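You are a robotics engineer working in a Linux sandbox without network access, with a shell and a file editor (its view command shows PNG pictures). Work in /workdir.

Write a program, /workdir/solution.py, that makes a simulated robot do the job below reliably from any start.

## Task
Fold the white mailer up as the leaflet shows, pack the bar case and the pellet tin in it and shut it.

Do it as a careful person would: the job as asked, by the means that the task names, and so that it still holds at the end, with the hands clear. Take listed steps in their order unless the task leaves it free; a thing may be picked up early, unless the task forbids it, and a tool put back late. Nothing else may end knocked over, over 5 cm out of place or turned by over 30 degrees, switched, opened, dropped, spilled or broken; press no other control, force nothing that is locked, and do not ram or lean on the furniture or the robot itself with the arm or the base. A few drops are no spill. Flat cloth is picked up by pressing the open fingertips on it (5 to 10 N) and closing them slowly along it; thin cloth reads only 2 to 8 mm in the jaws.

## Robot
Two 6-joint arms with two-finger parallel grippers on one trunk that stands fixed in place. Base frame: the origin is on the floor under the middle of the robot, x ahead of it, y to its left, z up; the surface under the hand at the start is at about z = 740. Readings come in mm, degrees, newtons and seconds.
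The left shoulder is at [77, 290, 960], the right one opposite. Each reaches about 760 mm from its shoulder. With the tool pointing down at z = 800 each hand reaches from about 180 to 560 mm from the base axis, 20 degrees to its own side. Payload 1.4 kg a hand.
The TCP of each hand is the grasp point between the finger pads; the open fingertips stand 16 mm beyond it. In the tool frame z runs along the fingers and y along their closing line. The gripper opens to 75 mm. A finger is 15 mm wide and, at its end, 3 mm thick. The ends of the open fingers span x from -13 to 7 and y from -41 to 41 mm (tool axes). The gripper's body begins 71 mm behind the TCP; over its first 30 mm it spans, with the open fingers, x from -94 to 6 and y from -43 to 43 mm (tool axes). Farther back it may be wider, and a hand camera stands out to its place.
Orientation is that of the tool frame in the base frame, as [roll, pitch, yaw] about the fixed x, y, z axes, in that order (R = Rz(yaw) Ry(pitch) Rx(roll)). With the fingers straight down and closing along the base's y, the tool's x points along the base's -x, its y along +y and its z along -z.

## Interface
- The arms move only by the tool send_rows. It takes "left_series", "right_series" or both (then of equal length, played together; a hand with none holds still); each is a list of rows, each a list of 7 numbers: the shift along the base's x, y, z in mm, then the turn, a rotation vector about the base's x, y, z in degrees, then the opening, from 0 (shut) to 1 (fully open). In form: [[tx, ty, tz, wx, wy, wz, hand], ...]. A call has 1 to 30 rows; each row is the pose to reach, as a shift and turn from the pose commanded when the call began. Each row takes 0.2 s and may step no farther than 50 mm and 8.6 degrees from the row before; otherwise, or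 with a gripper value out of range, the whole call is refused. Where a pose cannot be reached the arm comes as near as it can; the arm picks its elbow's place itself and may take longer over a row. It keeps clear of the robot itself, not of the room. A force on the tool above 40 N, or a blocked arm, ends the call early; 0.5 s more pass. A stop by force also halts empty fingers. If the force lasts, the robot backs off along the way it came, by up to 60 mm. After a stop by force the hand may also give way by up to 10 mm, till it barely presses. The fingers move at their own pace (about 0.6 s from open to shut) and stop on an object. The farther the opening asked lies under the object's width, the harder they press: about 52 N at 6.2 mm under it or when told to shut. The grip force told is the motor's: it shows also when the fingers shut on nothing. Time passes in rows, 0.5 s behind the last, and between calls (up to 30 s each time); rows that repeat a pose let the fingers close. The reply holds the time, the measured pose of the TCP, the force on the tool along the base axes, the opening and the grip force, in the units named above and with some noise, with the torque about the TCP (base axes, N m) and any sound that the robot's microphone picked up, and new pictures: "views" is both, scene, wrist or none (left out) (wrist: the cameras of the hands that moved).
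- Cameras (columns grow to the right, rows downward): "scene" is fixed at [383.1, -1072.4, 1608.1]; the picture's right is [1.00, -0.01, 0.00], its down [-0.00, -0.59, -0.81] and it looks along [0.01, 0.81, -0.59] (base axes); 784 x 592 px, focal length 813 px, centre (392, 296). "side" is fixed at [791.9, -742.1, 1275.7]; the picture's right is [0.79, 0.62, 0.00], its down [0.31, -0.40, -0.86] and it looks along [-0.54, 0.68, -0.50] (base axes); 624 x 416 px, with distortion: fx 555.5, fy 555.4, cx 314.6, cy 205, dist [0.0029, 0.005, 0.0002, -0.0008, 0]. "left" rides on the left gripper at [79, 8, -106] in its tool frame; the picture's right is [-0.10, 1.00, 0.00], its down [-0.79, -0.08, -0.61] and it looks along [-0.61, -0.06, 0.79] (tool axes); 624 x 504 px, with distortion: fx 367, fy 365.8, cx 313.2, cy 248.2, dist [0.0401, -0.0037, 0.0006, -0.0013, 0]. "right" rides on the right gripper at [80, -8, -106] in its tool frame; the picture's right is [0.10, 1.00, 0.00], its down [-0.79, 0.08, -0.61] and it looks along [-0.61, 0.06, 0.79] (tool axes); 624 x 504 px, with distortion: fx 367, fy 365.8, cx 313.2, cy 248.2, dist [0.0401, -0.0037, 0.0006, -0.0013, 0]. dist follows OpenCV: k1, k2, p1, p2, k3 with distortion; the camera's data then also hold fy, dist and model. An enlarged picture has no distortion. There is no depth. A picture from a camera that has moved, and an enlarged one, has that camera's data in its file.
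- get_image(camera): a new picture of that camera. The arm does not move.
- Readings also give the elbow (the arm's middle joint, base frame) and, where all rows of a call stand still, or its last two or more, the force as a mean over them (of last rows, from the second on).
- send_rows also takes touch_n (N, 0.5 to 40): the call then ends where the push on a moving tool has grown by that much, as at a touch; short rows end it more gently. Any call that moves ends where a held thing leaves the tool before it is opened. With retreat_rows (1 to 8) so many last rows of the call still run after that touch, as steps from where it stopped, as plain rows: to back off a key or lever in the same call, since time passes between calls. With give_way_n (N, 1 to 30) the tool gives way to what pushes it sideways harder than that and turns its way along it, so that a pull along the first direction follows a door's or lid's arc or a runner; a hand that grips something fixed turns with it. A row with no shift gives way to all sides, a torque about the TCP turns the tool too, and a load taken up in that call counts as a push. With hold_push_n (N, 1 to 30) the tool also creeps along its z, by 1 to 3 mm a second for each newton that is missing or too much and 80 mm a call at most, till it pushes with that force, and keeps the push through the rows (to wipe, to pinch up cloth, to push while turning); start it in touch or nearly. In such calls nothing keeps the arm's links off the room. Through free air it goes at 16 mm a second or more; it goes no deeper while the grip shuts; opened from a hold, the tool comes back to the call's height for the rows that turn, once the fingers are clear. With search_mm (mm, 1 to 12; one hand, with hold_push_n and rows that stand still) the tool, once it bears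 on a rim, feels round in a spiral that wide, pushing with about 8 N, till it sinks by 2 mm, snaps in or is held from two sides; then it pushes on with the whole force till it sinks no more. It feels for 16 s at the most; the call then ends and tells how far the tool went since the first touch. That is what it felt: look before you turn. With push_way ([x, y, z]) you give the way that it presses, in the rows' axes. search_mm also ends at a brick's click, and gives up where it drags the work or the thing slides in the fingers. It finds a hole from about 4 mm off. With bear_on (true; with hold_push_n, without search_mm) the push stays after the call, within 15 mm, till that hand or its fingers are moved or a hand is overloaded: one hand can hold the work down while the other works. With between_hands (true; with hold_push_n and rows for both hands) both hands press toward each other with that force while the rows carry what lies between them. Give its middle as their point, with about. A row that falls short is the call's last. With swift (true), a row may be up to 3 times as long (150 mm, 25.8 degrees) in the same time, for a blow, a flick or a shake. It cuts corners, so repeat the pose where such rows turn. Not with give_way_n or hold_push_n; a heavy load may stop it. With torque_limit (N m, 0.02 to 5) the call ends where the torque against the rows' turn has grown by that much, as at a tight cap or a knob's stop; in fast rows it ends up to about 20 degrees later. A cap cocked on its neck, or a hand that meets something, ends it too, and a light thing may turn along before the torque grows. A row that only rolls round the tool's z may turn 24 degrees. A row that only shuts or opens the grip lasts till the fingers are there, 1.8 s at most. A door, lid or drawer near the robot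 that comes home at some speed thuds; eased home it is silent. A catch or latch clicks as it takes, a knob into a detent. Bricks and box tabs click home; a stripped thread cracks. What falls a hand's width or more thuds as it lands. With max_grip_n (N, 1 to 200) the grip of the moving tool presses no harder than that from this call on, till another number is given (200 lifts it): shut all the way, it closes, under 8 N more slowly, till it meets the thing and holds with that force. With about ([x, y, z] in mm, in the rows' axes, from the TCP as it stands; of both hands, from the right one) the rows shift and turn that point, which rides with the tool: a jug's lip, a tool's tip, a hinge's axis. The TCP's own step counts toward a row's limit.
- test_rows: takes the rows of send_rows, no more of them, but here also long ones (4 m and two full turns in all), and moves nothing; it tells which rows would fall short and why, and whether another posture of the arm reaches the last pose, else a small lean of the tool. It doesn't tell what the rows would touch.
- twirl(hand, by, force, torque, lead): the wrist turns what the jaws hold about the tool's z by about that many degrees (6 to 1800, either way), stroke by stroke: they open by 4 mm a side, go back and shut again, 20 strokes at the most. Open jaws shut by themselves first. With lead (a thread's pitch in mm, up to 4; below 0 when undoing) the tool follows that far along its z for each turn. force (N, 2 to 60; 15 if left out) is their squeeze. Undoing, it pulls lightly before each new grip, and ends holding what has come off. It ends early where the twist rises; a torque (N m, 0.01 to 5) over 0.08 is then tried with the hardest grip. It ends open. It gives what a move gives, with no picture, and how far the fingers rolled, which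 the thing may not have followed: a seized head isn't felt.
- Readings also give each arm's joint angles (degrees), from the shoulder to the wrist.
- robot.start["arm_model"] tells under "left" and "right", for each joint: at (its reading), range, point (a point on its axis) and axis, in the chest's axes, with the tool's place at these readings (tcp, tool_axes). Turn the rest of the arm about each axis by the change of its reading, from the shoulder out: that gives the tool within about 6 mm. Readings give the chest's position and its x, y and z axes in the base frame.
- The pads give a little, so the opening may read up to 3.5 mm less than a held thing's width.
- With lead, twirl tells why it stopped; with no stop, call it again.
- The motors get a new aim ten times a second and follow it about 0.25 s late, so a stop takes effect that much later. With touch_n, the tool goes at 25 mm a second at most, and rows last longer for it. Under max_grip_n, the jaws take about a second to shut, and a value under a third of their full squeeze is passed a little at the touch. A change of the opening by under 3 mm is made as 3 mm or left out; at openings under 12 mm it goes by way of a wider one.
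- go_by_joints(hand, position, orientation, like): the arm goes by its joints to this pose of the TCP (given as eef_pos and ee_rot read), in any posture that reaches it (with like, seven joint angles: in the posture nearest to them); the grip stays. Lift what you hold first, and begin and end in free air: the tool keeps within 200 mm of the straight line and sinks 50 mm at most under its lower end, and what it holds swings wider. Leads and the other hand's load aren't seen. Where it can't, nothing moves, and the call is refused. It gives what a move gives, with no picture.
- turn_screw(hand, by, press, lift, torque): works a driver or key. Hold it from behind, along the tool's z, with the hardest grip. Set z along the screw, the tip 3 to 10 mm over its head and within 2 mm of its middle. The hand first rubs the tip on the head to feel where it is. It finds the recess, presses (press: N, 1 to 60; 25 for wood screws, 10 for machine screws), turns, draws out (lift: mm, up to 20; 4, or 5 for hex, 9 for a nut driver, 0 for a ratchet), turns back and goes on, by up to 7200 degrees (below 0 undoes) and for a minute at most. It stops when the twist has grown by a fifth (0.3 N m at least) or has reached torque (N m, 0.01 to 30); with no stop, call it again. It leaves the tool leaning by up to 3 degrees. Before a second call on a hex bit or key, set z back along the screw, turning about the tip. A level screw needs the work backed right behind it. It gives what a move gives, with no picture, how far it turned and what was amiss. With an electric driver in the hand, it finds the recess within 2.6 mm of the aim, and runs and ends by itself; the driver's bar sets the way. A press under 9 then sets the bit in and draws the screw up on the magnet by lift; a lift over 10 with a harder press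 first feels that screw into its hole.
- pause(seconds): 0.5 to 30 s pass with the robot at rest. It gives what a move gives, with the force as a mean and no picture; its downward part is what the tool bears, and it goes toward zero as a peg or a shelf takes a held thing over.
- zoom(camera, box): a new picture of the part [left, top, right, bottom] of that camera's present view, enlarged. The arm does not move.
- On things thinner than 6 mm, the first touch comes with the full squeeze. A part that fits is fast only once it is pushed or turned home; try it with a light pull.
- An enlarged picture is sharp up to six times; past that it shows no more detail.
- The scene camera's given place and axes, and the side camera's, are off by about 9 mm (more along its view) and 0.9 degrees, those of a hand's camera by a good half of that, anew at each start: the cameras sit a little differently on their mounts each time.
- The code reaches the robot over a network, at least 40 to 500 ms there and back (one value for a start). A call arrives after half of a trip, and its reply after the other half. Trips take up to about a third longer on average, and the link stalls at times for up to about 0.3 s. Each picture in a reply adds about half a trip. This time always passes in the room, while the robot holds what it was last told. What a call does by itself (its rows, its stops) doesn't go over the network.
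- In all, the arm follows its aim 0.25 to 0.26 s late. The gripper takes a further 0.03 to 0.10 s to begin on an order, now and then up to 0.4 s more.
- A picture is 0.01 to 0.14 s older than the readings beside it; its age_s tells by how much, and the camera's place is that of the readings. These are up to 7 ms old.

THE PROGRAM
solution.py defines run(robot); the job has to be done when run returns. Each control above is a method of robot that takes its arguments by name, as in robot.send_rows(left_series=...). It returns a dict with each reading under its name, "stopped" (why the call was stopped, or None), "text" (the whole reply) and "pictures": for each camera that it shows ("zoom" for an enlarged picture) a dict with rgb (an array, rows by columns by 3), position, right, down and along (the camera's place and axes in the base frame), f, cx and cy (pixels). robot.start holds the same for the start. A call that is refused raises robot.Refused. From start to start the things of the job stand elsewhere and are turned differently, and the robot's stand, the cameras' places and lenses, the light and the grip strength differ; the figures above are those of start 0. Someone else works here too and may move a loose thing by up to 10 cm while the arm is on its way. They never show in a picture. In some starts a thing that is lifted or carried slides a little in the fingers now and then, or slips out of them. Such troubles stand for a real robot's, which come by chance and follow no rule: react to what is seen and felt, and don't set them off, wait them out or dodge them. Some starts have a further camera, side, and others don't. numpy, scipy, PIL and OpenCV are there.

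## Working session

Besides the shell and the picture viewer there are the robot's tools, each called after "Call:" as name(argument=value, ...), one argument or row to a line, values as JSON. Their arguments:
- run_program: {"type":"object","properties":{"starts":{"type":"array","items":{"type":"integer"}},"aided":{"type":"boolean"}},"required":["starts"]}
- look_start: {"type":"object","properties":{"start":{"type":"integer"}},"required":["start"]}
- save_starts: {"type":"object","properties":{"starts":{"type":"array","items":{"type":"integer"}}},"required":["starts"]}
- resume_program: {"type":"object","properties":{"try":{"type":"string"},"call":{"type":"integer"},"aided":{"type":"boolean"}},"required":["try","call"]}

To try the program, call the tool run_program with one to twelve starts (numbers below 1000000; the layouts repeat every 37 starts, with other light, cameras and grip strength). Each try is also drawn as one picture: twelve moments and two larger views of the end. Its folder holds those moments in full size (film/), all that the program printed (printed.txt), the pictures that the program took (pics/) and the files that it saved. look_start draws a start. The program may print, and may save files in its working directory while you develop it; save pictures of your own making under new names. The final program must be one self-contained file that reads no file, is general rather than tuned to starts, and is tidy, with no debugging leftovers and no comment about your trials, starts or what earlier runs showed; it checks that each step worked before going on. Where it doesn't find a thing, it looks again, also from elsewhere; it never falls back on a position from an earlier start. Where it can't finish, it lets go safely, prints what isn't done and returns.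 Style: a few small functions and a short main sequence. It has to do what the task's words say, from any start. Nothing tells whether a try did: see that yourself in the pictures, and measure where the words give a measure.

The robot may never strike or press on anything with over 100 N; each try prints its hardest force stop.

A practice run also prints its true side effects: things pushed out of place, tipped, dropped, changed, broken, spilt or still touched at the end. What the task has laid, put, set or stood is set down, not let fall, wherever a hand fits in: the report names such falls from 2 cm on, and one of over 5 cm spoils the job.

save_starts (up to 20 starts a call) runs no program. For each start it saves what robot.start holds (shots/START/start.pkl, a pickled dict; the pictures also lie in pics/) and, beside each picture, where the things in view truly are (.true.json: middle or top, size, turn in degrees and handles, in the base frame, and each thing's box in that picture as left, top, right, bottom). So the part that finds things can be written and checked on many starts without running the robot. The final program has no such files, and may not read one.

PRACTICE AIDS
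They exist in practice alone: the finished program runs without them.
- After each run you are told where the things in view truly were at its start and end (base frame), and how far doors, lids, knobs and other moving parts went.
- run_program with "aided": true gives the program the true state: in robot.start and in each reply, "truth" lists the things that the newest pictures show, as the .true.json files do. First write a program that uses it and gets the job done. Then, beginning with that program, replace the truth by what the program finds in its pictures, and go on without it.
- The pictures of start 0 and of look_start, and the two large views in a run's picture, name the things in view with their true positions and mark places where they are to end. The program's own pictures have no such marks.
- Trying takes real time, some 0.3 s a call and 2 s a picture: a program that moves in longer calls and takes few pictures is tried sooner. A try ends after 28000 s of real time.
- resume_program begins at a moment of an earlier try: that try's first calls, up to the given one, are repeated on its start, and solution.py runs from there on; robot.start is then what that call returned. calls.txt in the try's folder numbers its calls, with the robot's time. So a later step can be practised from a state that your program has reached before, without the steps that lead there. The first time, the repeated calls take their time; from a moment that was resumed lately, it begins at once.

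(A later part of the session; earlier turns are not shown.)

```bash
cd /workdir/dev; cat see.py moves.py
```

```text
# ---------------------------------------------------------------- seeing

def sample(image, pixels):
    if pixels.size == 0:
        return pixels[..., 0]
    return cv2.remap(image, np.float32(pixels), None, cv2.INTER_LINEAR)


class View:
    """A picture, sorted into white card, wooden table and black robot, and the camera that took it."""

    def __init__(self, picture, arm=None):
        self.lens, self.arm = picture, arm
        self.eye, self.axes = vec(*picture['position']), np.transpose([picture[k] for k in ('right', 'down', 'along')])
        self.given = self.eye, self.axes
        self.rgb = cv2.GaussianBlur(np.float32(picture['rgb']), (0, 0), 0.8) + 1
        red, blue = self.rgb[..., 0], self.rgb[..., 2]
        self.light, self.pale = np.log(blue), np.log(blue / red)
        self.card = np.float32((blue > 0.77 * red) & (red > 70))
        self.wood = np.float32((blue < 0.73 * red) & (red > 70))
        self.blue = np.float32((blue > 1.5 * red) & (blue > 45))
        dark = cv2.morphologyEx(np.float32((self.rgb.max(2) < 70) & (red < blue + 13)), cv2.MORPH_OPEN, np.ones((11, 11)))
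        self.clear = 1 - cv2.dilate(dark, np.ones((7, 7)))

    def project(self, points):
        local = (points - self.eye) @ self.axes
        x, y = (np.clip(local[..., i] / np.maximum(local[..., 2], 1), -1.5, 1.5) for i in (0, 1))
        k1, k2, p1, p2, k3 = np.zeros(5) if self.lens.get('dist') is None else self.lens['dist']
        r = x * x + y * y
        radial = 1 + k1 * r + k2 * r ** 2 + k3 * r ** 3
        x, y = x * radial + 2 * p1 * x * y + p2 * (r + 2 * x * x), y * radial + p1 * (r + 2 * y * y) + 2 * p2 * x * y
        return np.stack([self.lens['f'] * x + self.lens['cx'], self.lens.get('fy', self.lens['f']) * y + self.lens['cy']], -1)

    def gradient(self, points, directions):
        """How many pixels each point moves along its direction in the picture for a mm along x, y and z."""
        return np.column_stack([((self.project(points + e) - self.project(points - e)) * directions).sum(1) / 2 for e in np.eye(3)])

    def from_above(self, image, centre, cells, cell, height=0):
        """The image laid on a level square grid round centre; rows go along y and columns along x."""
        x, y = np.meshgrid(*[np.arange(-cells, cells + 1.0) * cell] * 2)
        return sample(image, self.project(np.dstack([x + centre[0], y + centre[1], 0 * x + TABLE + height])))

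    def edges(self, box, wanted=None):
        """Points of the mailer where bright card should give way to something darker, with their pixels and ways out."""
        panels, points, out, cut = (column if wanted is None else column[wanted[EDGES[0]]] for column in EDGES)
        axes, shifts = (np.array(part)[panels] for part in zip(*box.frames.values()))
        points, out = shifts + np.einsum('nij,nj->ni', axes, points), np.einsum('nij,nj->ni', axes, out)
        distance = np.linalg.norm(self.eye - points, axis=1)
        sight = (self.eye - points) / distance[:, None]
        facing, end_on = (axes[..., 2] * sight).sum(1), (out * sight).sum(1)
        face = np.sign(facing)[:, None] * axes[..., 2]
        points, across = points + HALF_CARD * face, out * abs(facing)[:, None] - face * end_on[:, None]
        pixels = self.project(points)
        normals = (self.project(points + np.cross(out, face)) - pixels) @ [[0, 1], [-1, 0]]
        normals *= np.sign(((self.project(points + across) - pixels) * normals).sum(1))[:, None]
        normals /= np.linalg.norm(normals, axis=1)[:, None] + 1e-9
        cut = cut & (2 * HALF_CARD * end_on * self.lens['f'] / distance > 1.5)
        outline = (abs(facing) > 0.2) & (box.cover(self.eye, points + 5 * across) < -999)
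        use = (cut | outline) & (sample(self.clear, pixels[None])[0] > 0.99) & (box.cover(self.eye, points + 0.5 * (face + out)) < 0)
        return panels[use], points[use], pixels[use], normals[use]

    def nearest_edges(self, pixels, normals, reach):
        """For each pixel, how far along its normal the card ends, and whether it does end within reach."""
        steps = np.arange(-reach - 0.5, reach + 0.6, 0.5)
        starts = [pixels + along * normals @ [[0, 1], [-1, 0]] for along in (-2.5, 0, 2.5)]
        line = lambda image, by: sum(sample(image, start[:, None] + (steps + by)[:, None] * normals[:, None]) for start in starts) / 3
        drop = np.maximum(line(self.light, -1) - line(self.light, 1), 1.3 * (line(self.pale, -1) - line(self.pale, 1)))
        on_card = np.clip(1 + 3 * (line(self.pale, -2) + 0.26), 0, 1)
        score = np.minimum(drop, 0.5 + drop / 9) * on_card * line(self.clear, 3) * np.exp(-0.5 * (steps / reach) ** 2)
        rows, best = np.arange(len(pixels)), score[:, 1:-1].argmax(1) + 1
        before, peak, after = (drop[rows, best + i] for i in (-1, 0, 1))
        return steps[best] + 0.25 * np.clip((after - before) / (2 * peak - before - after + 1e-6), -2, 2), score[rows, best] > 0.1

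    def fingertips(self, guesses):
        """The pixels of the ends of the dark fingers, which point up in a hand's picture."""
        found = []
        for column, row in guesses.astype(int) - 36:
            window = cv2.resize(self.rgb[row:row + 84, column:column + 72, 0], None, fx=4, fy=4, interpolation=cv2.INTER_CUBIC)
            count, parts = cv2.connectedComponents(np.uint8(window < np.percentile(window, (5, 70)).mean()))
            rows, columns = np.nonzero(parts == 1 + np.bincount(parts[-1], minlength=count + 1)[1:].argmax())
            if len(rows) == 0 or rows.min() == 0:
                return np.full((2, 2), np.nan)
            found.append((column + columns[rows < rows.min() + 14].mean() / 4 - 0.4, row + rows.min() / 4 - 0.4))
        return np.array(found)


def match_shape(view, evidence, centre, height, solids, yaws, reach, cell):
    """Slides and turns a shape, given as convex solids about centre, over a view of the level at this height.
    Gives the x, y and yaw where the evidence is for it inside and against it just outside, and how well it fits."""
    origin, best = vec(centre[0], centre[1], TABLE), (-np.inf, None)
    cells, slack = int(max(np.linalg.norm(solid, axis=1).max() for solid in solids) * 1.2 / cell) + 8, int(reach / cell)
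    evidence = view.from_above(evidence, centre, cells + slack, cell, height)
    for yaw in yaws:
        shape, band = np.zeros((2 * cells + 1,) * 2, np.float32), np.ones((11, 11))
        for solid in solids:
            rays = origin + solid @ turn(UP, yaw).T - view.eye
            shadow = view.eye - origin + rays * (TABLE + height - view.eye[2]) / np.minimum(rays[:, 2:], -10)
            cv2.fillConvexPoly(shape, cv2.convexHull(np.int32(16 * (shadow[:, :2] / cell + cells))), 1, shift=4)
        shape = 2 * shape - cv2.dilate(shape, band) - 0.7 * cv2.erode(shape, band)
        _, score, _, found = cv2.minMaxLoc(cv2.matchTemplate(evidence, shape, cv2.TM_CCORR) / abs(shape).sum())
        if score > best[0]:
            best = score, np.r_[origin[:2] + (np.array(found) - slack) * cell, yaw]
    return best


def match_mailer(view, values, turns, reach):
    box = Mailer(np.r_[0, 0, 0, values[3:]])
    panels = [np.array([box.on(name, *corner) - box.centre for corner in panel[3]]) for name, panel in PANELS.items()]
    return match_shape(view, view.card - view.wood, values, 0, panels, values[2] + turns, reach, 4)


class Belief:
    """What the hands' pictures have shown so far. A Kalman filter over the mailer's place and folds and, for each arm,
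    its joint offsets, the error in its camera's mount and the camera's wobble in the present picture."""

    PLACE, BOX = np.arange(3), np.arange(3 + len(HINGES))
    ARM = {'left': len(BOX) + np.arange(18).reshape(3, 6), 'right': len(BOX) + np.arange(18, 36).reshape(3, 6)}

    def __init__(self):
        arm = np.repeat([1.2, 2.5, 4, 0.5, 1, 1], 3)
        self.spread = np.diag(np.r_[np.full(len(self.BOX), 0.1), arm, arm] ** 2)
        self.values = np.zeros(len(self.spread))

    def forget(self, indices, values, doubt):
        self.values[indices] = values
        self.spread[indices], self.spread[:, indices] = 0, 0
        self.spread[indices, indices] = np.square(doubt)

    def place_camera(self, view):
        """Puts the camera of a hand's view where it is believed to be; gives the hand's TCP, axes and Jacobian."""
        arm, (eye, camera) = view.arm, view.given
        arm.offsets, mount, wobble = self.values[self.ARM[arm.name]]
        read_at, read_axes, _ = arm.forward(arm.joints)
        at, axes, jacobian = arm.forward(arm.joints + arm.offsets)
        view.axes = axes @ read_axes.T @ camera @ from_rotvec((mount + wobble)[3:])
        view.eye = at + axes @ read_axes.T @ (eye + camera @ (mount + wobble)[:3] - read_at)
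        return at, axes, jacobian

    def slopes(self, view, points, directions, panels=None):
        """How each point's pixel moves along its direction with each value. Points without panels ride with the hand."""
        joints, mount, wobble = self.ARM[view.arm.name]
        gradients, slopes = view.gradient(points, directions), np.zeros((len(points), len(self.values)))
        about = lambda pivot: np.radians(np.cross(points - pivot, gradients))
        slopes[:, mount] = -np.hstack([gradients @ view.axes, about(view.eye) @ view.axes])
        if panels is not None:
            (tcp, _, jacobian), box = self.place_camera(view), Mailer(self.values)
            folds = np.column_stack([about(pivot) @ axis for pivot, axis in box.hinges]) * MOVES_WITH[panels]
            slopes[:, self.BOX] = np.hstack([gradients[:, :2], about(box.centre)[:, 2:], folds])
            slopes[:, joints] = -np.radians(gradients) @ jacobian[:3] - about(tcp) @ jacobian[3:]
            slopes[:, wobble] = slopes[:, mount]
        return slopes

    def begin(self, view):
        """Takes up a new view, and learns how the camera sits on the hand from the ends of the open fingers."""
        self.forget(self.ARM[view.arm.name][2], 0, np.repeat([0.5, 0.12], 3))
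        tcp, axes, _ = self.place_camera(view)
        tips = np.array([tcp + axes @ vec(7, way * (view.arm.width / 2 + 2), 16) for way in (-1, 1)])
        misses = view.fingertips(view.project(tips)) - view.project(tips)
        if abs(misses[0] - misses[1]).max() < 20 and np.linalg.norm(misses) < 4 + 30 * self.spread[(self.ARM[view.arm.name][1, 2],) * 2] ** 0.5:
            slopes = self.slopes(view, np.repeat(tips, 2, 0), np.tile(np.eye(2), (2, 1))) / 1.5
            self.spread = np.linalg.inv(np.linalg.inv(self.spread) + slopes.T @ slopes)
            self.values += self.spread @ slopes.T @ misses.ravel() / 1.5
        self.place_camera(view)

    def update(self, views, guess, reaches):
        """Fits all values to the edges in these views, from this guess at the mailer's, looking ever less far for them."""
        prior, certainty = self.values.copy(), np.linalg.inv(self.spread)
        self.values[self.BOX] = guess
        for reach in reaches:
            information, pull, scale = certainty.copy(), certainty @ (prior - self.values), max(1.5, reach / 2)
            for view in views:
                self.place_camera(view)
                panels, points, pixels, normals = view.edges(Mailer(self.values))
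                misses, found = view.nearest_edges(pixels, normals, reach)
                weights = found / (1 + (misses / scale) ** 2) ** 2 / (1.5 * scale) ** 2
                slopes = self.slopes(view, points, normals, panels)
                information += slopes.T * weights @ slopes
                pull += slopes.T @ (weights * misses)
            self.values += np.linalg.solve(information, pull)
        self.spread = np.linalg.inv(information)
        for view in views:
            self.place_camera(view)


def support(views, values, reach=2, wanted=None):
    """For each panel, how many edge points the views should show and how many of them they do show."""
    box, counts = Mailer(values), np.zeros((2, len(PANELS)))
    for view in views:
        panels, _, pixels, normals = view.edges(box, wanted)
        counts += [np.bincount(panels, weights, len(PANELS)) for weights in (None, view.nearest_edges(pixels, normals, reach)[1])]
    return counts


def merit(views, values, reach=2, wanted=None):
    sought, met = support(views, values, reach, wanted).sum(1)
    return met - 0.4 * sought


def scan_folds(views, values, indices):
    """The values with each of these folds, one after another, at the angle that the views bear out best."""
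    values = values.copy()
    for index in indices:
        usual, angles, scores = values[index], np.arange(-22, 130, 4), []
        for values[index] in angles:
            scores.append(merit(views, values, 3, MOVES_WITH[:, index - 3]) - 0.08 * abs(values[index] - usual))
        values[index] = angles[np.argmax(scores)]
    return values


Item = namedtuple('Item', 'name width solid turns colour')
CASE = Item('bar case', 43, np.array([(x, y, z) for x in (-63, 63) for y in (-21.5, 21.5) for z in (0, 17)]), np.arange(-90, 90, 3), 'blue')
TIN = Item('pellet tin', 52, np.array([26 * heading(a) + 17 * UP for a in range(0, 360, 10)]), np.zeros(1), 'card')


def match_item(view, item, centre, reach, box):
    """The x, y and yaw at which a view shows the item, or None. The mailer is blotted out."""
    evidence = getattr(view, item.colour) - view.wood
    for name, panel in PANELS.items():
        cv2.fillPoly(evidence, [np.int32(view.project(np.array([box.on(name, *corner) for corner in panel[3]])))], 0)
    score, place = match_shape(view, evidence, centre, 17, [item.solid], item.turns, reach, 3)
    if score > (0.45 if item is CASE else 0.6):
        return match_shape(view, evidence, place, 17, [item.solid], place[2] + item.turns[::6] / 20, 8, 1)[1]


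# ---------------------------------------------------------------- moves

def shifted(aim, by):
    return aim._replace(point=aim.point + by, force=NONE, torque=NONE)


def raised(aim, by):
    return shifted(aim, by * UP)


def backed(aim, by):
    return shifted(aim, -by * aim.axes[:, 2])


def level(v):
    return unit(vec(v[0], v[1], 0))


def within_reach(arm, *aims):
    """These aims, with the wrist leant toward the shoulder, or from it, as far as it takes to reach them all."""
    axis = np.cross(UP, arm.pivots[0] - aims[0].point)
    for tilt in sorted(range(-20, 46, 5), key=abs):
        leant = [aim._replace(axes=turn(axis, tilt) @ aim.axes) for aim in aims]
        if all(map(arm.reaches, leant)):
            return leant
    return aims


def press(rig, aims, height=30):
    """Brings each arm down from above and leans it on its aim."""
    rig.together({arm: [raised(aim, height), raised(aim, 15), raised(aim, 1), aim._replace(force=aim.force / 2), aim] for arm, aim in aims.items()})


def lift_off(rig, *arms, by=40):
    rig.together({arm: [raised(arm.aim, 2), raised(arm.aim, by)] for arm in arms})


def draw_off(rig, *arms, by=70):
    """Takes the hands up from the work and apart."""
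    rig.together({arm: [raised(arm.aim, 2), raised(arm.aim, by), *within_reach(arm, shifted(arm.aim, vec(0, 60 * arm.side, by + 20)))] for arm in arms}, step=45)


def watch_aim(rig, arm):
    """High up on the arm's own side of the mailer, with the camera looking across it."""
    box = rig.box
    x, y, _ = np.mean([box.on(name, *np.mean(panel[3], 0)) for name, panel in PANELS.items()], 0)
    own = vec(0, arm.side, 0)
    return within_reach(arm, Aim(vec(np.clip(x, 300, 430), y + 150 * arm.side, TABLE + 255), tool(own, own, 8), 75))[0]


def look(rig, arm):
    view = View(rig.robot.get_image(camera=arm.name)['pictures'][arm.name], arm)
    rig.belief.begin(view)
    return view


def fit(belief, views, guess, folds, doubt):
    """The belief that these views lead to from this guess, and its merit."""
    belief = deepcopy(belief)
    if doubt:
        belief.forget(belief.BOX, guess, np.r_[doubt, doubt, doubt / 4, np.where(guess[3:], 3, 0.5)])
    belief.forget(folds, guess[folds], 10)
    rough = deepcopy(belief)
    rough.update(views, guess, (20, 12, 8, 5))
    belief.update(views, scan_folds(views, rough.values[belief.BOX], folds), (8, 6, 4, 3, 3))
    return belief, merit(views, belief.values)


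def track(rig, views, expected, doubt, turns=0):
    """Fits the belief to these views, if they show the mailer. It may have slid by doubt and turned by turns, and the
    creases named in expected may have been folded, most likely to these angles."""
    folds, guesses = [3 + HINGES.index(name) for name in expected], np.tile(rig.belief.values[Belief.BOX], (1 + bool(expected), 1))
    guesses[0, folds] = list(expected.values())
    if turns:
        guesses[:, :3] = max((match_mailer(view, guesses[0], np.arange(-turns, turns + 1, 2), 60 + 3 * doubt) for view in views), key=lambda m: m[0])[1]
    fits = [fit(rig.belief, views, guess, folds, doubt) for guess in guesses]
    status(rig, f'merits {[round(f[1]) for f in fits]}', len(fits) > 1)
    belief = max(fits, key=lambda fitted: fitted[1])[0]
    for view in views:
        belief.place_camera(view)
    sought, met = support(views, belief.values).sum(1)
    shown = met > max(50, 0.6 * sought)
    status(rig, f'met {met:.0f}/{sought:.0f}', not shown)
    if shown:
        rig.belief = belief
    for view in views:
        rig.belief.place_camera(view)
    return shown


def survey(rig, expected={}, doubt=10):
    """Looks at the mailer from both sides."""
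    rig.swing(*[(arm, watch_aim(rig, arm)) for arm in rig.arms])
    views = [look(rig, arm) for arm in rig.arms]
    if not (track(rig, views, expected, doubt) or track(rig, views, expected, 40, 90)):
        raise Failed('the mailer was lost from sight')
    return rig.box


def find_blank(rig):
    """Finds the blank, and learns where the hands truly are by looking at it in several postures."""
    scene, flat = View(rig.robot.start['pictures']['scene']), np.r_[400, np.zeros(18)]
    rig.belief.forget(rig.belief.PLACE, match_mailer(scene, flat, np.arange(0, 360, 4), 300)[1], (60, 60, 10))
    for camera, tilt, height in (90, 8, 255), (130, 35, 130), (180, 0, 130), (180, 52, 70):
        x, y, _ = rig.box.at(0, 50)
        rig.swing(*[(arm, *within_reach(arm, Aim(vec(np.clip(x - 30, 300, 420), y + (100 + height / 5) * arm.side, TABLE + height),
                                                 tool(heading(camera * arm.side), vec(0, arm.side, 0), tilt), 75))) for arm in rig.arms])
        for arm in rig.arms:
            track(rig, [look(rig, arm)], {}, 0, 14)
    survey(rig, doubt=0)
    status(rig, 'calibrated')


def rest_aim(arm):
    return Aim(vec(340, 330 * arm.side, 930), tool(heading(180), vec(0, arm.side, 0), 10), 75)


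def find_item(rig, arm, item, place):
    """Looks for the item with the hand's camera: at place, where it was last seen, and then all over the arm's side."""
    spots = [(x, y * arm.side) for y in (330, 150, 480) for x in (400, 580, 280)]
    for x, y, *_ in [place] * (place is not None) + spots:
        home = arm.pivots[0] - (x, y, arm.pivots[0][2])
        rig.swing((arm, Aim(vec(x, y, TABLE + 185) + max(70, np.linalg.norm(home) - 400) * unit(home), tool(home), 75)))
        found = match_item(look(rig, arm), item, (x, y), 170, rig.box)
        if found is not None:
            return found
    raise Failed(f'the {item.name} was not found')


def plan_grasp(arm, item, place):
    """The most upright grasp across the item that the arm can reach, or None."""
    home = level(arm.pivots[0] - place)
    cameras = [heading(place[2] + a) for a in (range(0, 360, 15) if item is TIN else (0, 180))]
    for tilt in 0, 10, -10, 20, -20, 30, -30:
        for camera in sorted(cameras, key=lambda c: -c @ home):
            aim = Aim(vec(place[0], place[1], TABLE + 2 + abs(tilt) / 8), tool(camera, camera, tilt), 75)
            if arm.reaches(aim) and arm.reaches(backed(aim, 80)):
                return aim


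def draw_near(rig, arm, item, place):
    """Hooks a finger over the far edge of the item and draws it toward the shoulder."""
    home = level(arm.pivots[0] - place)
    edge = vec(place[0], place[1], TABLE + 3) - home * (20 + max(item.solid @ turn(UP, place[2]).T @ -home))
    aim = Aim(edge, tool(home, home, 44), 0)
    rig.swing((arm, raised(aim, 50)))
    rig.move(arm, aim, aim._replace(point=edge + 150 * home, force=2 * home - 2 * UP), step=15)
    lift_off(rig, arm, by=60)
    return place + 130 * home


def pick_up(rig, arm, item, place):
    """Grips the item where it lies."""
    for _ in range(6):
        place = find_item(rig, arm, item, place)
        aim = plan_grasp(arm, item, place)
        if aim is None:
            place = draw_near(rig, arm, item, place)
            continue
        rig.swing((arm, backed(aim, 80)))
        closer = match_item(look(rig, arm), item, place, 15, rig.box)
        status(rig, f'{item.name} {place.round()} {closer}')
        if closer is None or abs((closer[2] - place[2] + 90) % 180 - 90) > 8:
            continue
        aim = shifted(aim, (closer - place) * (1, 1, 0))
        rig.move(arm, backed(aim, 30), backed(aim, 8), aim)
        rig.move(arm, aim._replace(width=0), hold=4, max_grip_n=25)
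        if abs(arm.width - item.width + 1) < 5:
            return
        rig.move(arm, aim, raised(aim, 60))
    raise Failed(f'the {item.name} could not be picked up')


def set_down(rig, arm, aim, width=75):
    rig.move(arm, raised(aim, 6), aim._replace(force=-2 * UP), step=15)
    rig.move(arm, aim._replace(width=width), hold=2, max_grip_n=200)


def park(rig, arm, item):
    """Moves the item, just above the table, out to where it is not in the way of the folding."""
    scene = View(rig.robot.get_image(camera='scene')['pictures']['scene'])
    pick_up(rig, arm, item, match_item(scene, item, (430, 300 * arm.side), 330, rig.box))
    grasp, spot = arm.aim, vec(380, 480 * arm.side, arm.aim.point[2])
    here, there = (np.degrees(np.arctan2(*(p - arm.pivots[0])[1::-1])) for p in (grasp.point, spot))
    aim = grasp._replace(point=spot, axes=turn(UP, there - here) @ grasp.axes)
    rig.move(arm, raised(grasp, 13), step=7)
    rig.move(arm, raised(aim, 13), step=25)
    set_down(rig, arm, aim)
    lift_off(rig, arm, by=70)
    rig.swing((arm, watch_aim(rig, arm)))
    rig.parked[item.name] = spot


def pinch_path(arm, places, own, other):
    """Aims for a fingertip that pushes into one corner of the blank, toward the other hand, as it goes through these places."""
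    for side in 1, -1:
        path = []
        for before, box in zip(places[:1] + places, places):
            inward, way = unit(box.at(*other) - box.at(*own)), box.at(*own) - before.at(*own)
            force = 1.5 * way / (np.linalg.norm(way) + 2) + inward - 2.5 * UP
            path += within_reach(arm, Aim(box.at(*own) + 8 * inward, tool(side * arm.side * np.cross(inward, UP)), 0, force))
            if inward[1] * arm.side > -0.55 or not arm.reaches(path[-1]):
                break
        else:
            return path


def plan_slide(rig, goal):
    """The two hands' paths that take the blank as far as they can toward this x, y and yaw, and where it then lies."""
    start, folds = rig.belief.values[:3], rig.belief.values[3:]
    for share in 1, 0.7, 0.4:
        places = [Mailer(np.r_[start + s * (goal - start), folds]) for s in np.linspace(0, share, 7)]
        for corners in sorted(CORNERS, key=lambda pair: -min(box.at(*corner)[0] for corner in pair for box in places)):
            corners = sorted(corners, key=lambda corner: -rig.box.at(*corner)[1])
            paths = {arm: pinch_path(arm, places, *corners[::arm.side]) for arm in rig.arms}
            if all(paths.values()):
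                return paths, start + share * (goal - start)
    raise Failed('the blank lies out of reach')


def slide_blank(rig, goal):
    """Pinches the blank between the two hands, by two inner corners, and slides it."""
    paths, end = plan_slide(rig, goal)
    across = unit(paths[rig.left][0].point - paths[rig.right][0].point)
    outside = {arm: path[0]._replace(point=path[0].point + 21 * arm.side * across, force=-2.5 * UP) for arm, path in paths.items()}
    rig.swing(*[(arm, raised(aim, 50)) for arm, aim in outside.items()])
    press(rig, outside)
    rig.together({arm: path[:1] for arm, path in paths.items()}, step=12)
    status(rig, 'pinched')
    rig.together({arm: [*path[1:], path[-1]._replace(force=-UP)] for arm, path in paths.items()}, step=20)
    rig.belief.values[:3] = end
    status(rig, 'carried')
    draw_off(rig, *rig.arms)


def line_up(rig):
    """Turns the blank till its lid points to the left or the right, and brings it before the robot."""
    yaw = 180 * round(rig.box.yaw / 180)
    goal = vec(np.clip(rig.box.centre[0] - 15, 340, 410), -40 * cos(yaw), yaw)
    for _ in range(5):
        if (abs(rig.belief.values[:3] - goal) < (30, 45, 7)).all():
            return
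        slide_blank(rig, goal)
        survey(rig)
        status(rig, 'slid')
    raise Failed('the blank could not be lined up')
```

```bash
cd /workdir/dev; cat steps.py debug.py devrun.py mk.py rt.py
```

```text
# ---------------------------------------------------------------- folding

class Crease:
    """A crease through point; out is the way that its flap lies before folding, toward the way that it folds."""

    def __init__(self, point, out, toward=UP):
        self.point, self.out, self.toward = point, out, toward
        self.axis = np.cross(out, toward)

    def along(self, angle):
        return cos(angle) * self.out + sin(angle) * self.toward

    def at(self, angle, radius):
        return self.point + radius * self.along(angle)

    def angle_of(self, point):
        return (np.degrees(np.arctan2((point - self.point) @ self.toward, (point - self.point) @ self.out)) + 90) % 360 - 90

    def hand(self, angle):
        """Tool axes with the fingers along the flap at this angle, pointing at the crease, and the camera toward the robot."""
        x, z = -np.sign(self.axis[0]) * self.axis, -self.along(angle)
        return np.column_stack([x, np.cross(z, x), z])

    @property
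    def outer_finger(self):
        return 1 if self.hand(90)[:, 1] @ self.out > 0 else -1

    def push(self, angle, radius, axes, force, width=0, finger=0):
        """A fingertip on the flap's outer face, pushing square to it."""
        normal = self.along(angle + 90)
        return Aim(self.at(angle, radius) - 3 * normal, axes, width, force * normal, finger)


def hands_for(rig, crease):
    """The hand on the flap's side, which works it, and the other one, which holds."""
    return rig.arms if crease.out[1] > 0 else rig.arms[::-1]


def carry_edge(rig, arm, crease, length, thrust, lift, top):
    """Nothing fits under a flat flap: a finger, set down by its edge, pushes against it and takes it up by friction."""
    height = arm.tip(arm.aim.finger)[2] - crease.point[2]
    edge = lambda angle, force: arm.aim._replace(point=crease.at(angle, length) + height * UP, force=force)
    rig.move(arm, edge(0, -crease.out - 3 * UP), edge(0, -thrust * crease.out - 3 * UP), step=10)
    status(rig, 'pushed')
    arc = lambda a: edge(a, -thrust * crease.along(a) + lift * min(1, a / 15) * crease.along(a + 90))
    rig.move(arm, *map(arc, np.linspace(0, top, 7)[1:]), step=12)
    status(rig, 'carried')
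    rig.move(arm, edge(top, NONE), shifted(edge(top, NONE), 20 * crease.along(top)), step=20)


def sweep_over(rig, arm, crease, radius, most):
    """Pushes a wall over as far as it goes, the harder the more it lags, so that it springs back to nearly upright."""
    push = lambda a, force: crease.push(a, radius, crease.hand(np.interp(a, (50, 110, 150), (32, 44, 52))), force)
    angle, force = 10, 4
    while force < 12 and angle < 140:
        goal = min(angle + 26, 155)
        rig.move(arm, *[push(a, force) for a in np.linspace(angle, goal, 4)[1:]], step=12)
        angle = crease.angle_of(arm.tip())
        force += max(-1, (goal - angle - 3) / 4)
    status(rig, f'swept {angle:.0f} {force:.1f}')
    rig.move(arm, push(148, 12), push(153, most), step=12)
    rig.robot.pause(seconds=25)
    status(rig, 'held')
    rig.move(arm, *[push(a, max(0, a - 90) / 20) for a in np.linspace(angle, 60, 5)], step=20)


def crack_lid(rig):
    box = rig.box
    lid = Crease(box.at(0, 115, HALF_CARD), box.y)
    worker, holder = hands_for(rig, lid)
    aims = {worker: Aim(box.at(0, 286), lid.hand(73), 75, -3 * UP, lid.outer_finger), holder: Aim(box.at(0, 20, 3), lid.hand(115), 0, -20 * UP)}
    rig.swing(*[(arm, raised(aim, 50)) for arm, aim in aims.items()])
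    press(rig, aims)
    carry_edge(rig, worker, lid, 160, 9, 1.4, 52)
    lift_off(rig, holder, by=60)
    status(rig, 'gap')


def fold_front(rig):
    box = rig.box
    front = Crease(box.at(35 * np.sign(box.x[0]), -54, HALF_CARD), -box.y)
    worker, holder = hands_for(rig, front)
    tip, before = Aim(box.at(0, 165, 3), front.hand(95), 0, -5 * UP), Aim(front.at(2, 85), front.hand(32))
    rig.move(holder, raised(holder.aim, 20))
    rig.swing((worker, raised(before, 50)), (holder, raised(tip, 90)))
    press(rig, {holder: tip, worker: before}, 50)
    status(rig, 'tipped')
    rig.move(worker, before._replace(point=front.at(4, 42)), step=15)
    hold = Aim(box.at(0, 22, 3), front.hand(122), 0, -20 * UP)
    rig.move(holder, raised(tip, 2), raised(tip, 70), raised(hold, 60))
    status(rig, 'dropped')
    press(rig, {holder: hold})
    status(rig, 'held')
    sweep_over(rig, worker, front, 49, 18)
    draw_off(rig, holder, worker)
    status(rig, 'front free')
    survey(rig, {'front wall': 78, 'lid': 15})
    status(rig, 'seen')


def fold_back(rig):
    box = rig.box
    back = Crease(box.at(0, 54, HALF_CARD), box.y)
    worker, holder = hands_for(rig, back)
    lid = Crease(box.at(0, 115, HALF_CARD), box.y)
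    hold, before = Aim(box.at(0, -19, 3), back.hand(106), 0, -20 * UP), Aim(lid.at(2, 180), lid.hand(32))
    rig.swing((worker, raised(before, 70)), (holder, raised(hold, 90)))
    press(rig, {holder: hold, worker: before})
    rig.move(worker, *[lid.push(a, r, before.axes, a / 70) for a, r in ((4, 140), (25, 130), (50, 120), (72, 110))], step=25)
    status(rig, 'lid up')
    rig.move(worker, *[lid.push(a, r, before.axes, 1.5) for a, r in ((72, 60), (70, 25))], back.push(10, 58, before.axes, 2), step=20)
    status(rig, 'under')
    sweep_over(rig, worker, back, 52, 27)
    rig.together({worker: [shifted(worker.aim, 60 * box.y - 25 * UP), Aim(box.at(0, 290, 15), before.axes)], holder: [raised(hold, 2), raised(hold, 110)]})
    rig.move(worker, raised(worker.aim, 150), step=45)
    status(rig, 'back free')
    survey(rig, {'back wall': 76, 'lid': -15, 'right back ear': -9, 'left back ear': -9})
    status(rig, 'seen')


def carry_box(rig, arm, goal):
    """Takes the box by its front wall and slides it to this x, y and yaw."""
    start, folds = rig.belief.values[:3], rig.belief.values[3:]
    goal = goal + (0, 0, 360 * round((start[2] - goal[2]) / 360))
    camera = min(-1, 1, key=lambda way: way * (rig.box.x + Mailer(np.r_[goal, folds]).x) @ vec(1, -arm.side, 0))
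    places = [Mailer(np.r_[start + s * (goal - start), folds]) for s in np.linspace(0, 1, 5)]
    path = [Aim(box.on('front wall', 0, -82), tool(camera * box.x, camera * box.x, 20), 0) for box in places]
    grip = within_reach(arm, path[0]._replace(width=50), raised(path[0], 80))[0]
    path = [aim._replace(axes=turn(UP, box.yaw - start[2]) @ grip.axes) for aim, box in zip(path, places)]
    above = within_reach(arm, shifted(grip, 30 * rig.box.y + 215 * UP))[0]
    rig.swing(*[(each, above if each is arm else rest_aim(each)) for each in rig.arms])
    rig.move(arm, raised(grip, 80), raised(grip, 20), grip, step=40)
    rig.move(arm, path[0], hold=4, max_grip_n=20)
    status(rig, 'gripped')
    rig.move(arm, *[raised(aim, 3) for aim in path], path[-1], step=20)
    rig.belief.values[:3] = goal
    status(rig, 'carried')
    rig.move(arm, path[-1]._replace(width=50), hold=1, max_grip_n=200)
    lift_off(rig, arm, by=110)


def face_box(rig):
    """Turns the box till its front is toward the robot."""
    carry_box(rig, rig.left if rig.box.y[1] > 0 else rig.right, vec(360, 0, -90))
    survey(rig)
    status(rig, 'seen')


def outward(box, arm):
    return -arm.side * box.x


def hold_base(rig, arm, force):
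    out = outward(rig.box, arm)
    return Aim(rig.box.at(0, 0, 3) + 35 * out, turn(rig.box.x, 18) @ tool(out, out, 30), 0, -force * UP)


def ear_path(box, arm, wall):
    """The fingertips' way round an ear's crease, low down. The springy wall gives way, first inward and then outward."""
    out, path = outward(box, arm), []
    for angle, force in (-60, 0), (-5, 1.5), (25, 2), (50, 2), (75, 2), (100, 2), (125, 2), (150, 3):
        bent = box.folded({wall: min(90, box.folds[wall] + np.interp(angle, (-50, -5, 50, 150), (0, 6, 4, -10)))})
        ear = Crease(bent.on(wall, -95 * arm.side, 63 * PANELS[wall][2][1]), out, bent.frames[wall][0][:, 2])
        path.append(ear.push(angle, 39, tool(-out - 0.2 * box.y, out, 40), force))
    return path


def fold_ears(rig, worker, holder):
    """Pushes the two ears on the worker's side round, far into the box."""
    box, hold = rig.box, hold_base(rig, holder, 12)
    out, paths = outward(box, worker), [ear_path(box, worker, wall) for wall in ('front wall', 'back wall')]
    clear = lambda aim: shifted(aim, (170 - (aim.point - box.centre) @ out) * out + 5 * UP)
    rig.swing((holder, raised(hold, 110)), (worker, raised(clear(paths[0][0]), 50)))
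    press(rig, {holder: hold})
    for path in paths:
        rig.move(worker, clear(path[0]), path[0])
        rig.move(worker, *path, step=12)
        status(rig, 'ear')
        rig.move(worker, *[shifted(aim, NONE) for aim in path[-2:2:-1]], clear(path[3]))
    draw_off(rig, holder, worker, by=100)
    status(rig, 'ears free')
    survey(rig, {f'{worker.name} {wall} ear': 75 for wall in ('front', 'back')})
    status(rig, 'seen')


def right_back_wall(rig, arm):
    """Nudges the back wall upright, by the lid's wing, so that its ear goes under the side wall's top."""
    box, out = rig.box, outward(rig.box, arm)
    behind = lambda angle, beside: Aim(box.folded({'back wall': angle}).on('lid', -beside * arm.side, 165, -4), tool(-out, out, 55))
    rig.swing((arm, behind(60, 260)))
    rig.move(arm, behind(60, 100), *[behind(a, 100)._replace(force=-box.y) for a in (72, 84, 96)], step=40)
    status(rig, 'righted')
    rig.move(arm, behind(86, 100), behind(76, 110), step=10)
    rig.move(arm, behind(70, 260), step=45)


def fold_side(rig, worker, holder):
    """Raises a side wall, rolls it over the ears and pinches it till its tabs are in."""
    box = rig.box
    out = outward(box, worker)
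    foot, top = (Crease(box.at(-98.2 * worker.side, y, HALF_CARD + z), out) for y, z in ((-15, 0), (-5, 61)))
    inner = -foot.outer_finger
    lean = lambda angle, back: turn(-box.x, -back) @ foot.hand(angle)
    hold = Aim(box.folded({'front wall': 88}).on('front wall', 40 * worker.side, -85), tool(-out, -out, 25), 0)
    before = Aim(foot.at(2, 150), foot.hand(35))
    lift = lambda angles: [foot.push(a, 105, lean(35 + a / 4, a / 5), 1.4, 0, inner) for a in angles]
    rig.swing((holder, raised(hold._replace(width=50), 80)), (worker, raised(before, 50)))
    rig.together({holder: [raised(hold._replace(width=50), z) for z in (20, 0)], worker: [raised(before, z) for z in (20, 0)]})
    rig.move(holder, hold, hold=4, max_grip_n=30)
    rig.move(holder, raised(hold, 28), step=10)
    rig.move(worker, before._replace(point=foot.at(2, 105)), step=20)
    rig.move(holder, hold, hold._replace(force=-12 * UP), step=10)
    status(rig, 'under')
    rig.move(worker, *lift((15, 30, 45, 20)), raised(before._replace(point=foot.at(8, 170)), 0), step=30)
    right_back_wall(rig, worker)
    rig.swing((worker, raised(before, 20)))
    rig.move(worker, raised(before, 4), before._replace(point=foot.at(5, 105)))
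    status(rig, 'under')
    rig.move(worker, *lift((15, 30, 50, 70, 88)), step=20)
    status(rig, 'up')
    rig.move(worker, *[top.push(a, r, lean(h, 20), f, w, inner) for a, r, f, h, w in (
        (95, 32, 2, 60, 10), (110, 28, 4, 65, 20), (135, 26, 5, 75, 40), (160, 26, 5, 85, 65), (180, 28, 5, 90, 75))], step=15)
    status(rig, 'over')
    rig.move(worker, *[top.push(a, r, lean(90, 20), 3.5, w, inner) for a, r, w in ((195, 36, 75), (210, 42, 75), (225, 44, 66))], step=10)
    status(rig, 'down')
    pinch = Aim(top.point - 3.4 * out - 38 * UP, lean(90, 20), 45, -2 * UP)
    rig.move(worker, pinch, pinch._replace(width=25), hold=1)
    status(rig, 'closing')
    rig.move(worker, pinch._replace(width=0), hold=5, max_grip_n=25)
    status(rig, 'pinched')
    rig.move(worker, pinch._replace(width=0, force=-25 * UP), hold=3, max_grip_n=8)
    status(rig, 'dragged')
    rig.move(worker, pinch._replace(width=0), pinch._replace(width=50), hold=1, max_grip_n=200)
    status(rig, 'opened')
    draw_off(rig, worker, by=100)
    rig.move(holder, hold, hold._replace(width=30), hold=1, max_grip_n=200)
    draw_off(rig, holder, by=100)
    status(rig, 'side free')
    survey(rig, {f'{worker.name} {part}': 90 for part in ('outer wall', 'wall top', 'inner wall', 'front ear', 'back ear')} | {'front wall': 85, 'back wall': 85})
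    status(rig, 'seen')


# ---------------------------------------------------------------- development only
TRUTH, SEEN, LAST = {}, [None], {}
_note = Rig.note


def _take(reply):
    for x in reply.get('truth') or []:
        TRUTH[x['name'].replace('white mailer ', '')] = x


def note(self, reply):
    _take(reply)
    for line in reply['text'].split('\n'):
        if any(word in line for word in ('sound', 'click', 'thud', 'heard')):
            print('  ~', line[:150])
    return _note(self, reply)


Rig.note = note
if 'Sim' in globals():
    _swing = Rig.swing

    def swing(self, *pairs):
        self.robot.free = [arm.name for arm, _ in pairs]
        _swing(self, *pairs)
        self.robot.free = ()
    Rig.swing = swing
_short = lambda n: ''.join(w[0] for w in n.split()).upper() if ' ' in n else n
_f = lambda v: ','.join(f'{x:.0f}' for x in v)


def status(rig, tag, show=True):
    if not show:
        return
    box = rig.box
    out = [f'{tag}:']
    if not np.array_equal(rig.belief.values[:19].round(), SEEN[0]):
        SEEN[0] = rig.belief.values[:19].round()
        out += [f'box {_f(rig.belief.values[:3])}'] + [f'{_short(k)}{v:.0f}' for k, v in box.folds.items() if abs(v) > 2.5] + ['|']
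    if 'white mailer' in TRUTH:
        m = TRUTH['white mailer']
        now = {'at': f"{_f(m['centre'][:2])},{m['yaw']:.0f}", 'tilt': f"{m['tilt']:.0f}", **{_short(k): f"{round(v['now'])}" for k, v in TRUTH.items() if 'now' in v}}
        out += [k + v for k, v in now.items() if v != LAST.get(k, '0') and (k == 'at' or abs(float(v) - float(LAST.get(k, 0))) > 1.5) and not LAST.update({k: v})]
    for a in rig.arms:
        tip = box.axes.T @ (a.tip(a.aim.finger) - box.centre)
        if abs(np.r_[tip, a.width] - LAST.get(a.name, 0)).max() > 1.5 and np.linalg.norm(tip) < 290:
            LAST[a.name] = np.r_[tip, a.width]
            out += [f"| {a.name[0].upper()} {_f(tip)} e {_f(box.axes.T @ (a.tip(a.aim.finger) - a.aim.point))} F {_f(box.axes.T @ a.force)}" + f" w{a.width:.0f}" * (0.5 < a.width < 74)]
    print(*out, *(rig.robot.report() if 'Sim' in globals() else ()))
    if 'Sim' in globals():
        rig.robot.snap(tag)


# ---------------------------------------------------------------- development only: checkpoints
import base64, pickle, traceback, zlib


def dump(rig):
    arms = [{k: tuple(v) if k == 'aim' else v for k, v in a.__dict__.items()} for a in rig.arms]
    return pickle.dumps(dict(belief=rig.belief.__dict__, parked=rig.parked, arms=arms))


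def restore(robot, state):
    state, rig = pickle.loads(state), Rig.__new__(Rig)
    rig.robot, rig.belief, rig.parked = robot, Belief(), state['parked']
    rig.belief.__dict__.update(state['belief'])
    rig.arms = rig.left, rig.right = Arm.__new__(Arm), Arm.__new__(Arm)
    for a, d in zip(rig.arms, state['arms']):
        a.__dict__.update(d)
        a.aim = Aim(*a.aim)
    return rig


class LogRobot:
    def __init__(s, r, n):
        s._r, s.start, s.Refused, s.n, s.states = r, r.start, r.Refused, n, {}
        s.log = [('start', {}, s._strip(r.start), n)]

    def _strip(s, r):
        r = dict(r)
        if 'pictures' in r:
            r['pictures'] = {c: {k: v for k, v in p.items() if k != 'rgb'} for c, p in r['pictures'].items()}
        return r

    def __getattr__(s, n):
        f = getattr(s._r, n)

        def call(**k):
            r = f(**k)
            s.n += 1
            s.log.append((n, k, s._strip(r), s.n))
            _take(r)
            return r
        return call


SURVEYS, _track = [], track


def track(rig, views, *args):
    if not SURVEYS or SURVEYS[-1]['n'] != rig.robot.n:
        SURVEYS.append(dict(n=rig.robot.n, state=dump(rig), args=args, truth={k: v['now'] for k, v in TRUTH.items() if 'now' in v},
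                            views=[(v.arm.name, {**v.lens, 'rgb': cv2.imencode('.png', v.lens['rgb'])[1]}) for v in views]))
    return _track(rig, views, *args)


def run(robot):
    robot = LogRobot(robot, CALL)
    rig = restore(robot, zlib.decompress(base64.b64decode(STATE))) if STATE else Rig(robot)
    try:
        for step in STEPS:
            eval(step)
            robot.states[robot.n] = dump(rig)
            print(f'== {robot.n} {step}')
    except Failed as e:
        print('FAILED', e)
    except Exception:
        print(traceback.format_exc()[-600:])
    finally:
        pickle.dump((robot.log, robot.states, SURVEYS), open('log.pkl', 'wb'))
"""mk.py [try call] 'step; step' -> solution.py (development build)"""
import sys,pickle,base64,zlib,os,py_compile
os.chdir('/workdir/dev'); a=sys.argv[1:]
src=''.join(open(f).read() for f in('core.py','model.py','see.py','moves.py','steps.py','debug.py','devrun.py')); state,call='',0
if len(a)==3:
    call=int(a[1]); state=base64.b64encode(zlib.compress(pickle.load(open(f'../runs/{a[0]}/log.pkl','rb'))[1][call])).decode()
steps=[x.strip() for x in a[-1].split(';')]; steps=[x if '(' in x else x+'(rig)' for x in steps]
open('../solution.py','w').write(src+f'\nSTATE, CALL, STEPS = {state!r}, {call}, {steps!r}\n'); py_compile.compile('../solution.py',doraise=True)
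"""rt.py <in state|x,y,yaw[,hinge=..]> <out state> 'steps' [view] : replica run"""
import sys,time
from sim import *
from sim import HINGES as SH
import sim
exec(''.join(open(f).read() for f in('core.py','model.py','see.py','moves.py','steps.py','debug.py')))
exec(open('devrun.py').read().split('class LogRobot')[0])
a=sys.argv
if ',' in a[1]:
    b,h=eval(f'(lambda *a,**k:(a,k))({a[1]})'); s=Sim(box=b,case=(380,480,100),tin=(380,-480),edge=min(b[0]-130,270),err=0.05,seed=1); s.set_hinges(**h); rig=Rig(s); rig.belief.values[:3]=b
    rig.belief.spread*=.01; rig.parked={CASE.name:vec(380,480,0),TIN.name:vec(380,-480,0)}
    for k,v in h.items(): rig.belief.values[3+HINGES.index(k.replace('_',' '))]=v
    rig.swing(*[(x,watch_aim(rig,x)) for x in rig.arms])
else:
    s=Sim(edge=230,err=0.05,seed=1); s.load(f'/tmp/{a[1]}.sim'); rig=restore(s,open(f'/tmp/{a[1]}.rig','rb').read())
s.views=eval(a[4]) if len(a)>4 else [((-520,0,200),(0,0,60))]; L,R=rig.arms
try:
    for x in a[3].split(';'): eval(x.strip() if '(' in x else x.strip()+'(rig)')
except Failed as e: print('FAILED',e)
finally:
    s.snap('end'); s.film(4,n=16); s.save(f'/tmp/{a[2]}.sim'); open(f'/tmp/{a[2]}.rig','wb').write(dump(rig))
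```

```bash
cd /workdir/dev; export OMP_NUM_THREADS=1; python3 mk.py 024_start25 123 'fold_side(rig, rig.right, rig.left)'; cat ../runs/024_start25/printed.txt | tail -40; ls ../start0/pics ../runs/024_start25
```

```text
dropped: at393,-36,0 tilt4 | L -2,24,61 e -2,2,-2 F 1,-0,-0 | R 35,-96,5 e -0,0,0 F -0,0,0
held: tilt0 FW12 | L -3,25,1 e -3,3,-2 F 1,-1,-22 | R 35,-97,2 e 0,-1,-3 F -0,0,2
swept 142 5.5: at393,-35,0 FW137 RFE-3 LFE-3 | R 38,-11,35 e 3,1,8 F 2,4,-6
held: FW151 RFE-44 LFE-44 | R 38,-4,25 e 3,9,-4 F -1,5,-11
front free: FW90 RFE-23 LFE-23 | L -2,82,94 e -1,-0,1 F -1,1,1 | R 34,-138,132 e -2,3,-0 F 2,-1,-0
merits [311, 311]: | R 4,-108,254 e 1,-0,-1 F -1,0,-0
seen: box 388,-34,360 FW91 lid14 | | R 0,-113,254 e 1,-0,-1 F -1,0,-0
== 79 fold_front(rig)
lid up: BW12 FW83 lid53 | L 0,156,108 e 0,4,2 F -1,-3,-1 | R -1,-18,1 e -1,1,-2 F 0,0,-21
under: at393,-36,0 BW5 lid51 | L 2,117,13 e 2,6,4 F 0,-2,-0
swept 141 10.8: at393,-37,0 BW139 RBE-7 LBE-7 lid-40 | L 1,5,41 e 1,-3,15 F 2,-6,-11
held: BW145 RBE-24 LBE-24 lid-50 | L -0,0,35 e -0,-10,5 F -0,-5,-13
held: FW81 RBE-28 LBE-28 lid-52
back free: BW84 RBE-13 LBE-13 lid-20 | R -0,-17,112 e -0,2,-1 F -1,0,-0
merits [310, 232]: | R -1,-100,254 e -1,2,-1 F 1,0,-0
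seen: box 388,-36,360 FW82 BW83 lid-20 RBE-13 RLW3 LBE-13 | | R -1,-98,254 e -1,2,-1 F 1,0,-0
== 99 fold_back(rig)
gripped: at393,-36,0 BW81 FW89 | L -4,-58,26 e -4,0,-3 F 0,-0,-0 w2
carried: box 360,0,270 FW82 BW83 lid-20 RBE-13 RLW3 LBE-13 | at362,0,-91 tilt2 | L -0,-59,28 e -0,-1,-2 F 0,0,-1 w2
seen: box 357,2,270 FW87 BW81 lid-21 RBE-14 LBE-14 | at362,0,-90 tilt0
== 108 face_box(rig)
ear: FW79 RFE169 | L -34,-4,5 e 1,-4,2 F 4,3,-22 | R 62,-50,22 e -1,-12,-2 F 0,-1,-0
ear: BW70 RBE166 RFE87 | R 62,48,23 e -1,10,-0 F -1,2,0
righted: BW92 RBE86 lid-6 RLW6 | R 99,67,107 e -1,-3,-1 F -1,-2,1
ears free: BW85 lid-14 RLW2 | L -96,-3,123 e -1,-3,-0 F -1,-1,1
merits [342, 274]:
seen: box 357,2,270 FW78 BW85 lid-15 RFE87 RBE86 LBE-14 |
== 123 fold_ears(rig,rig.right,rig.left)
lifted: at356,0,-91 tilt16 BW80 FW74 | L -41,-59,61 e -1,-4,-2 F 0,2,1 w2 | R 250,-13,9 e 2,2,2 F -0,1,-2
under: at356,9,-90 tilt0 FW91 ROW3 RWT2 RIW2 | L -49,-64,28 e -9,-9,-4 F 2,-0,-14 w2 | R 208,-12,3 e 5,3,-2 F -2,0,0
up: ROW78 RFE89 RWT7 RIW6 | R 100,-14,109 e -4,1,3 F -0,-1,1
over: ROW90 RBE90 RWT53 RIW43 | R 48,-8,66 e -6,-3,1 F 0,0,-3
down: RWT68 RIW92 | R 68,-7,33 e 3,-2,-1 F 1,-1,-3 w66
closing: RWT65 RIW103 | R 84,-6,23 e -10,-1,-1 F 2,-0,-2 w26
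pinched: RIW115 | R 86,-5,23 e -9,-0,-1 F 2,-0,-1 w9
opened: at356,8,-90 RWT57 RIW100 | R 87,-5,23 e -8,0,-2 F 1,-0,-1 w50
side free: ROW50 RBE86 RFE87 RWT35 RIW63 | L -98,-56,153 e 2,-1,1 F -1,-2,0 w30 | R 155,-5,144 e 0,0,-0 F 1,-1,-0 w50
merits [317, 241]:
seen: box 351,10,270 FW90 BW81 lid-16 RFE88 RBE87 ROW50 RWT40 RIW60 LBE-14 |
== 141 fold_side(rig,rig.right,rig.left)
../runs/024_start25:
calls.txt
film
film.png
log.pkl
pics
printed.txt
solution.py

../start0/pics:
000_left.json
000_left.png
000_right.json
000_right.png
000_scene.json
000_scene.png
000_side.json
000_side.png
```

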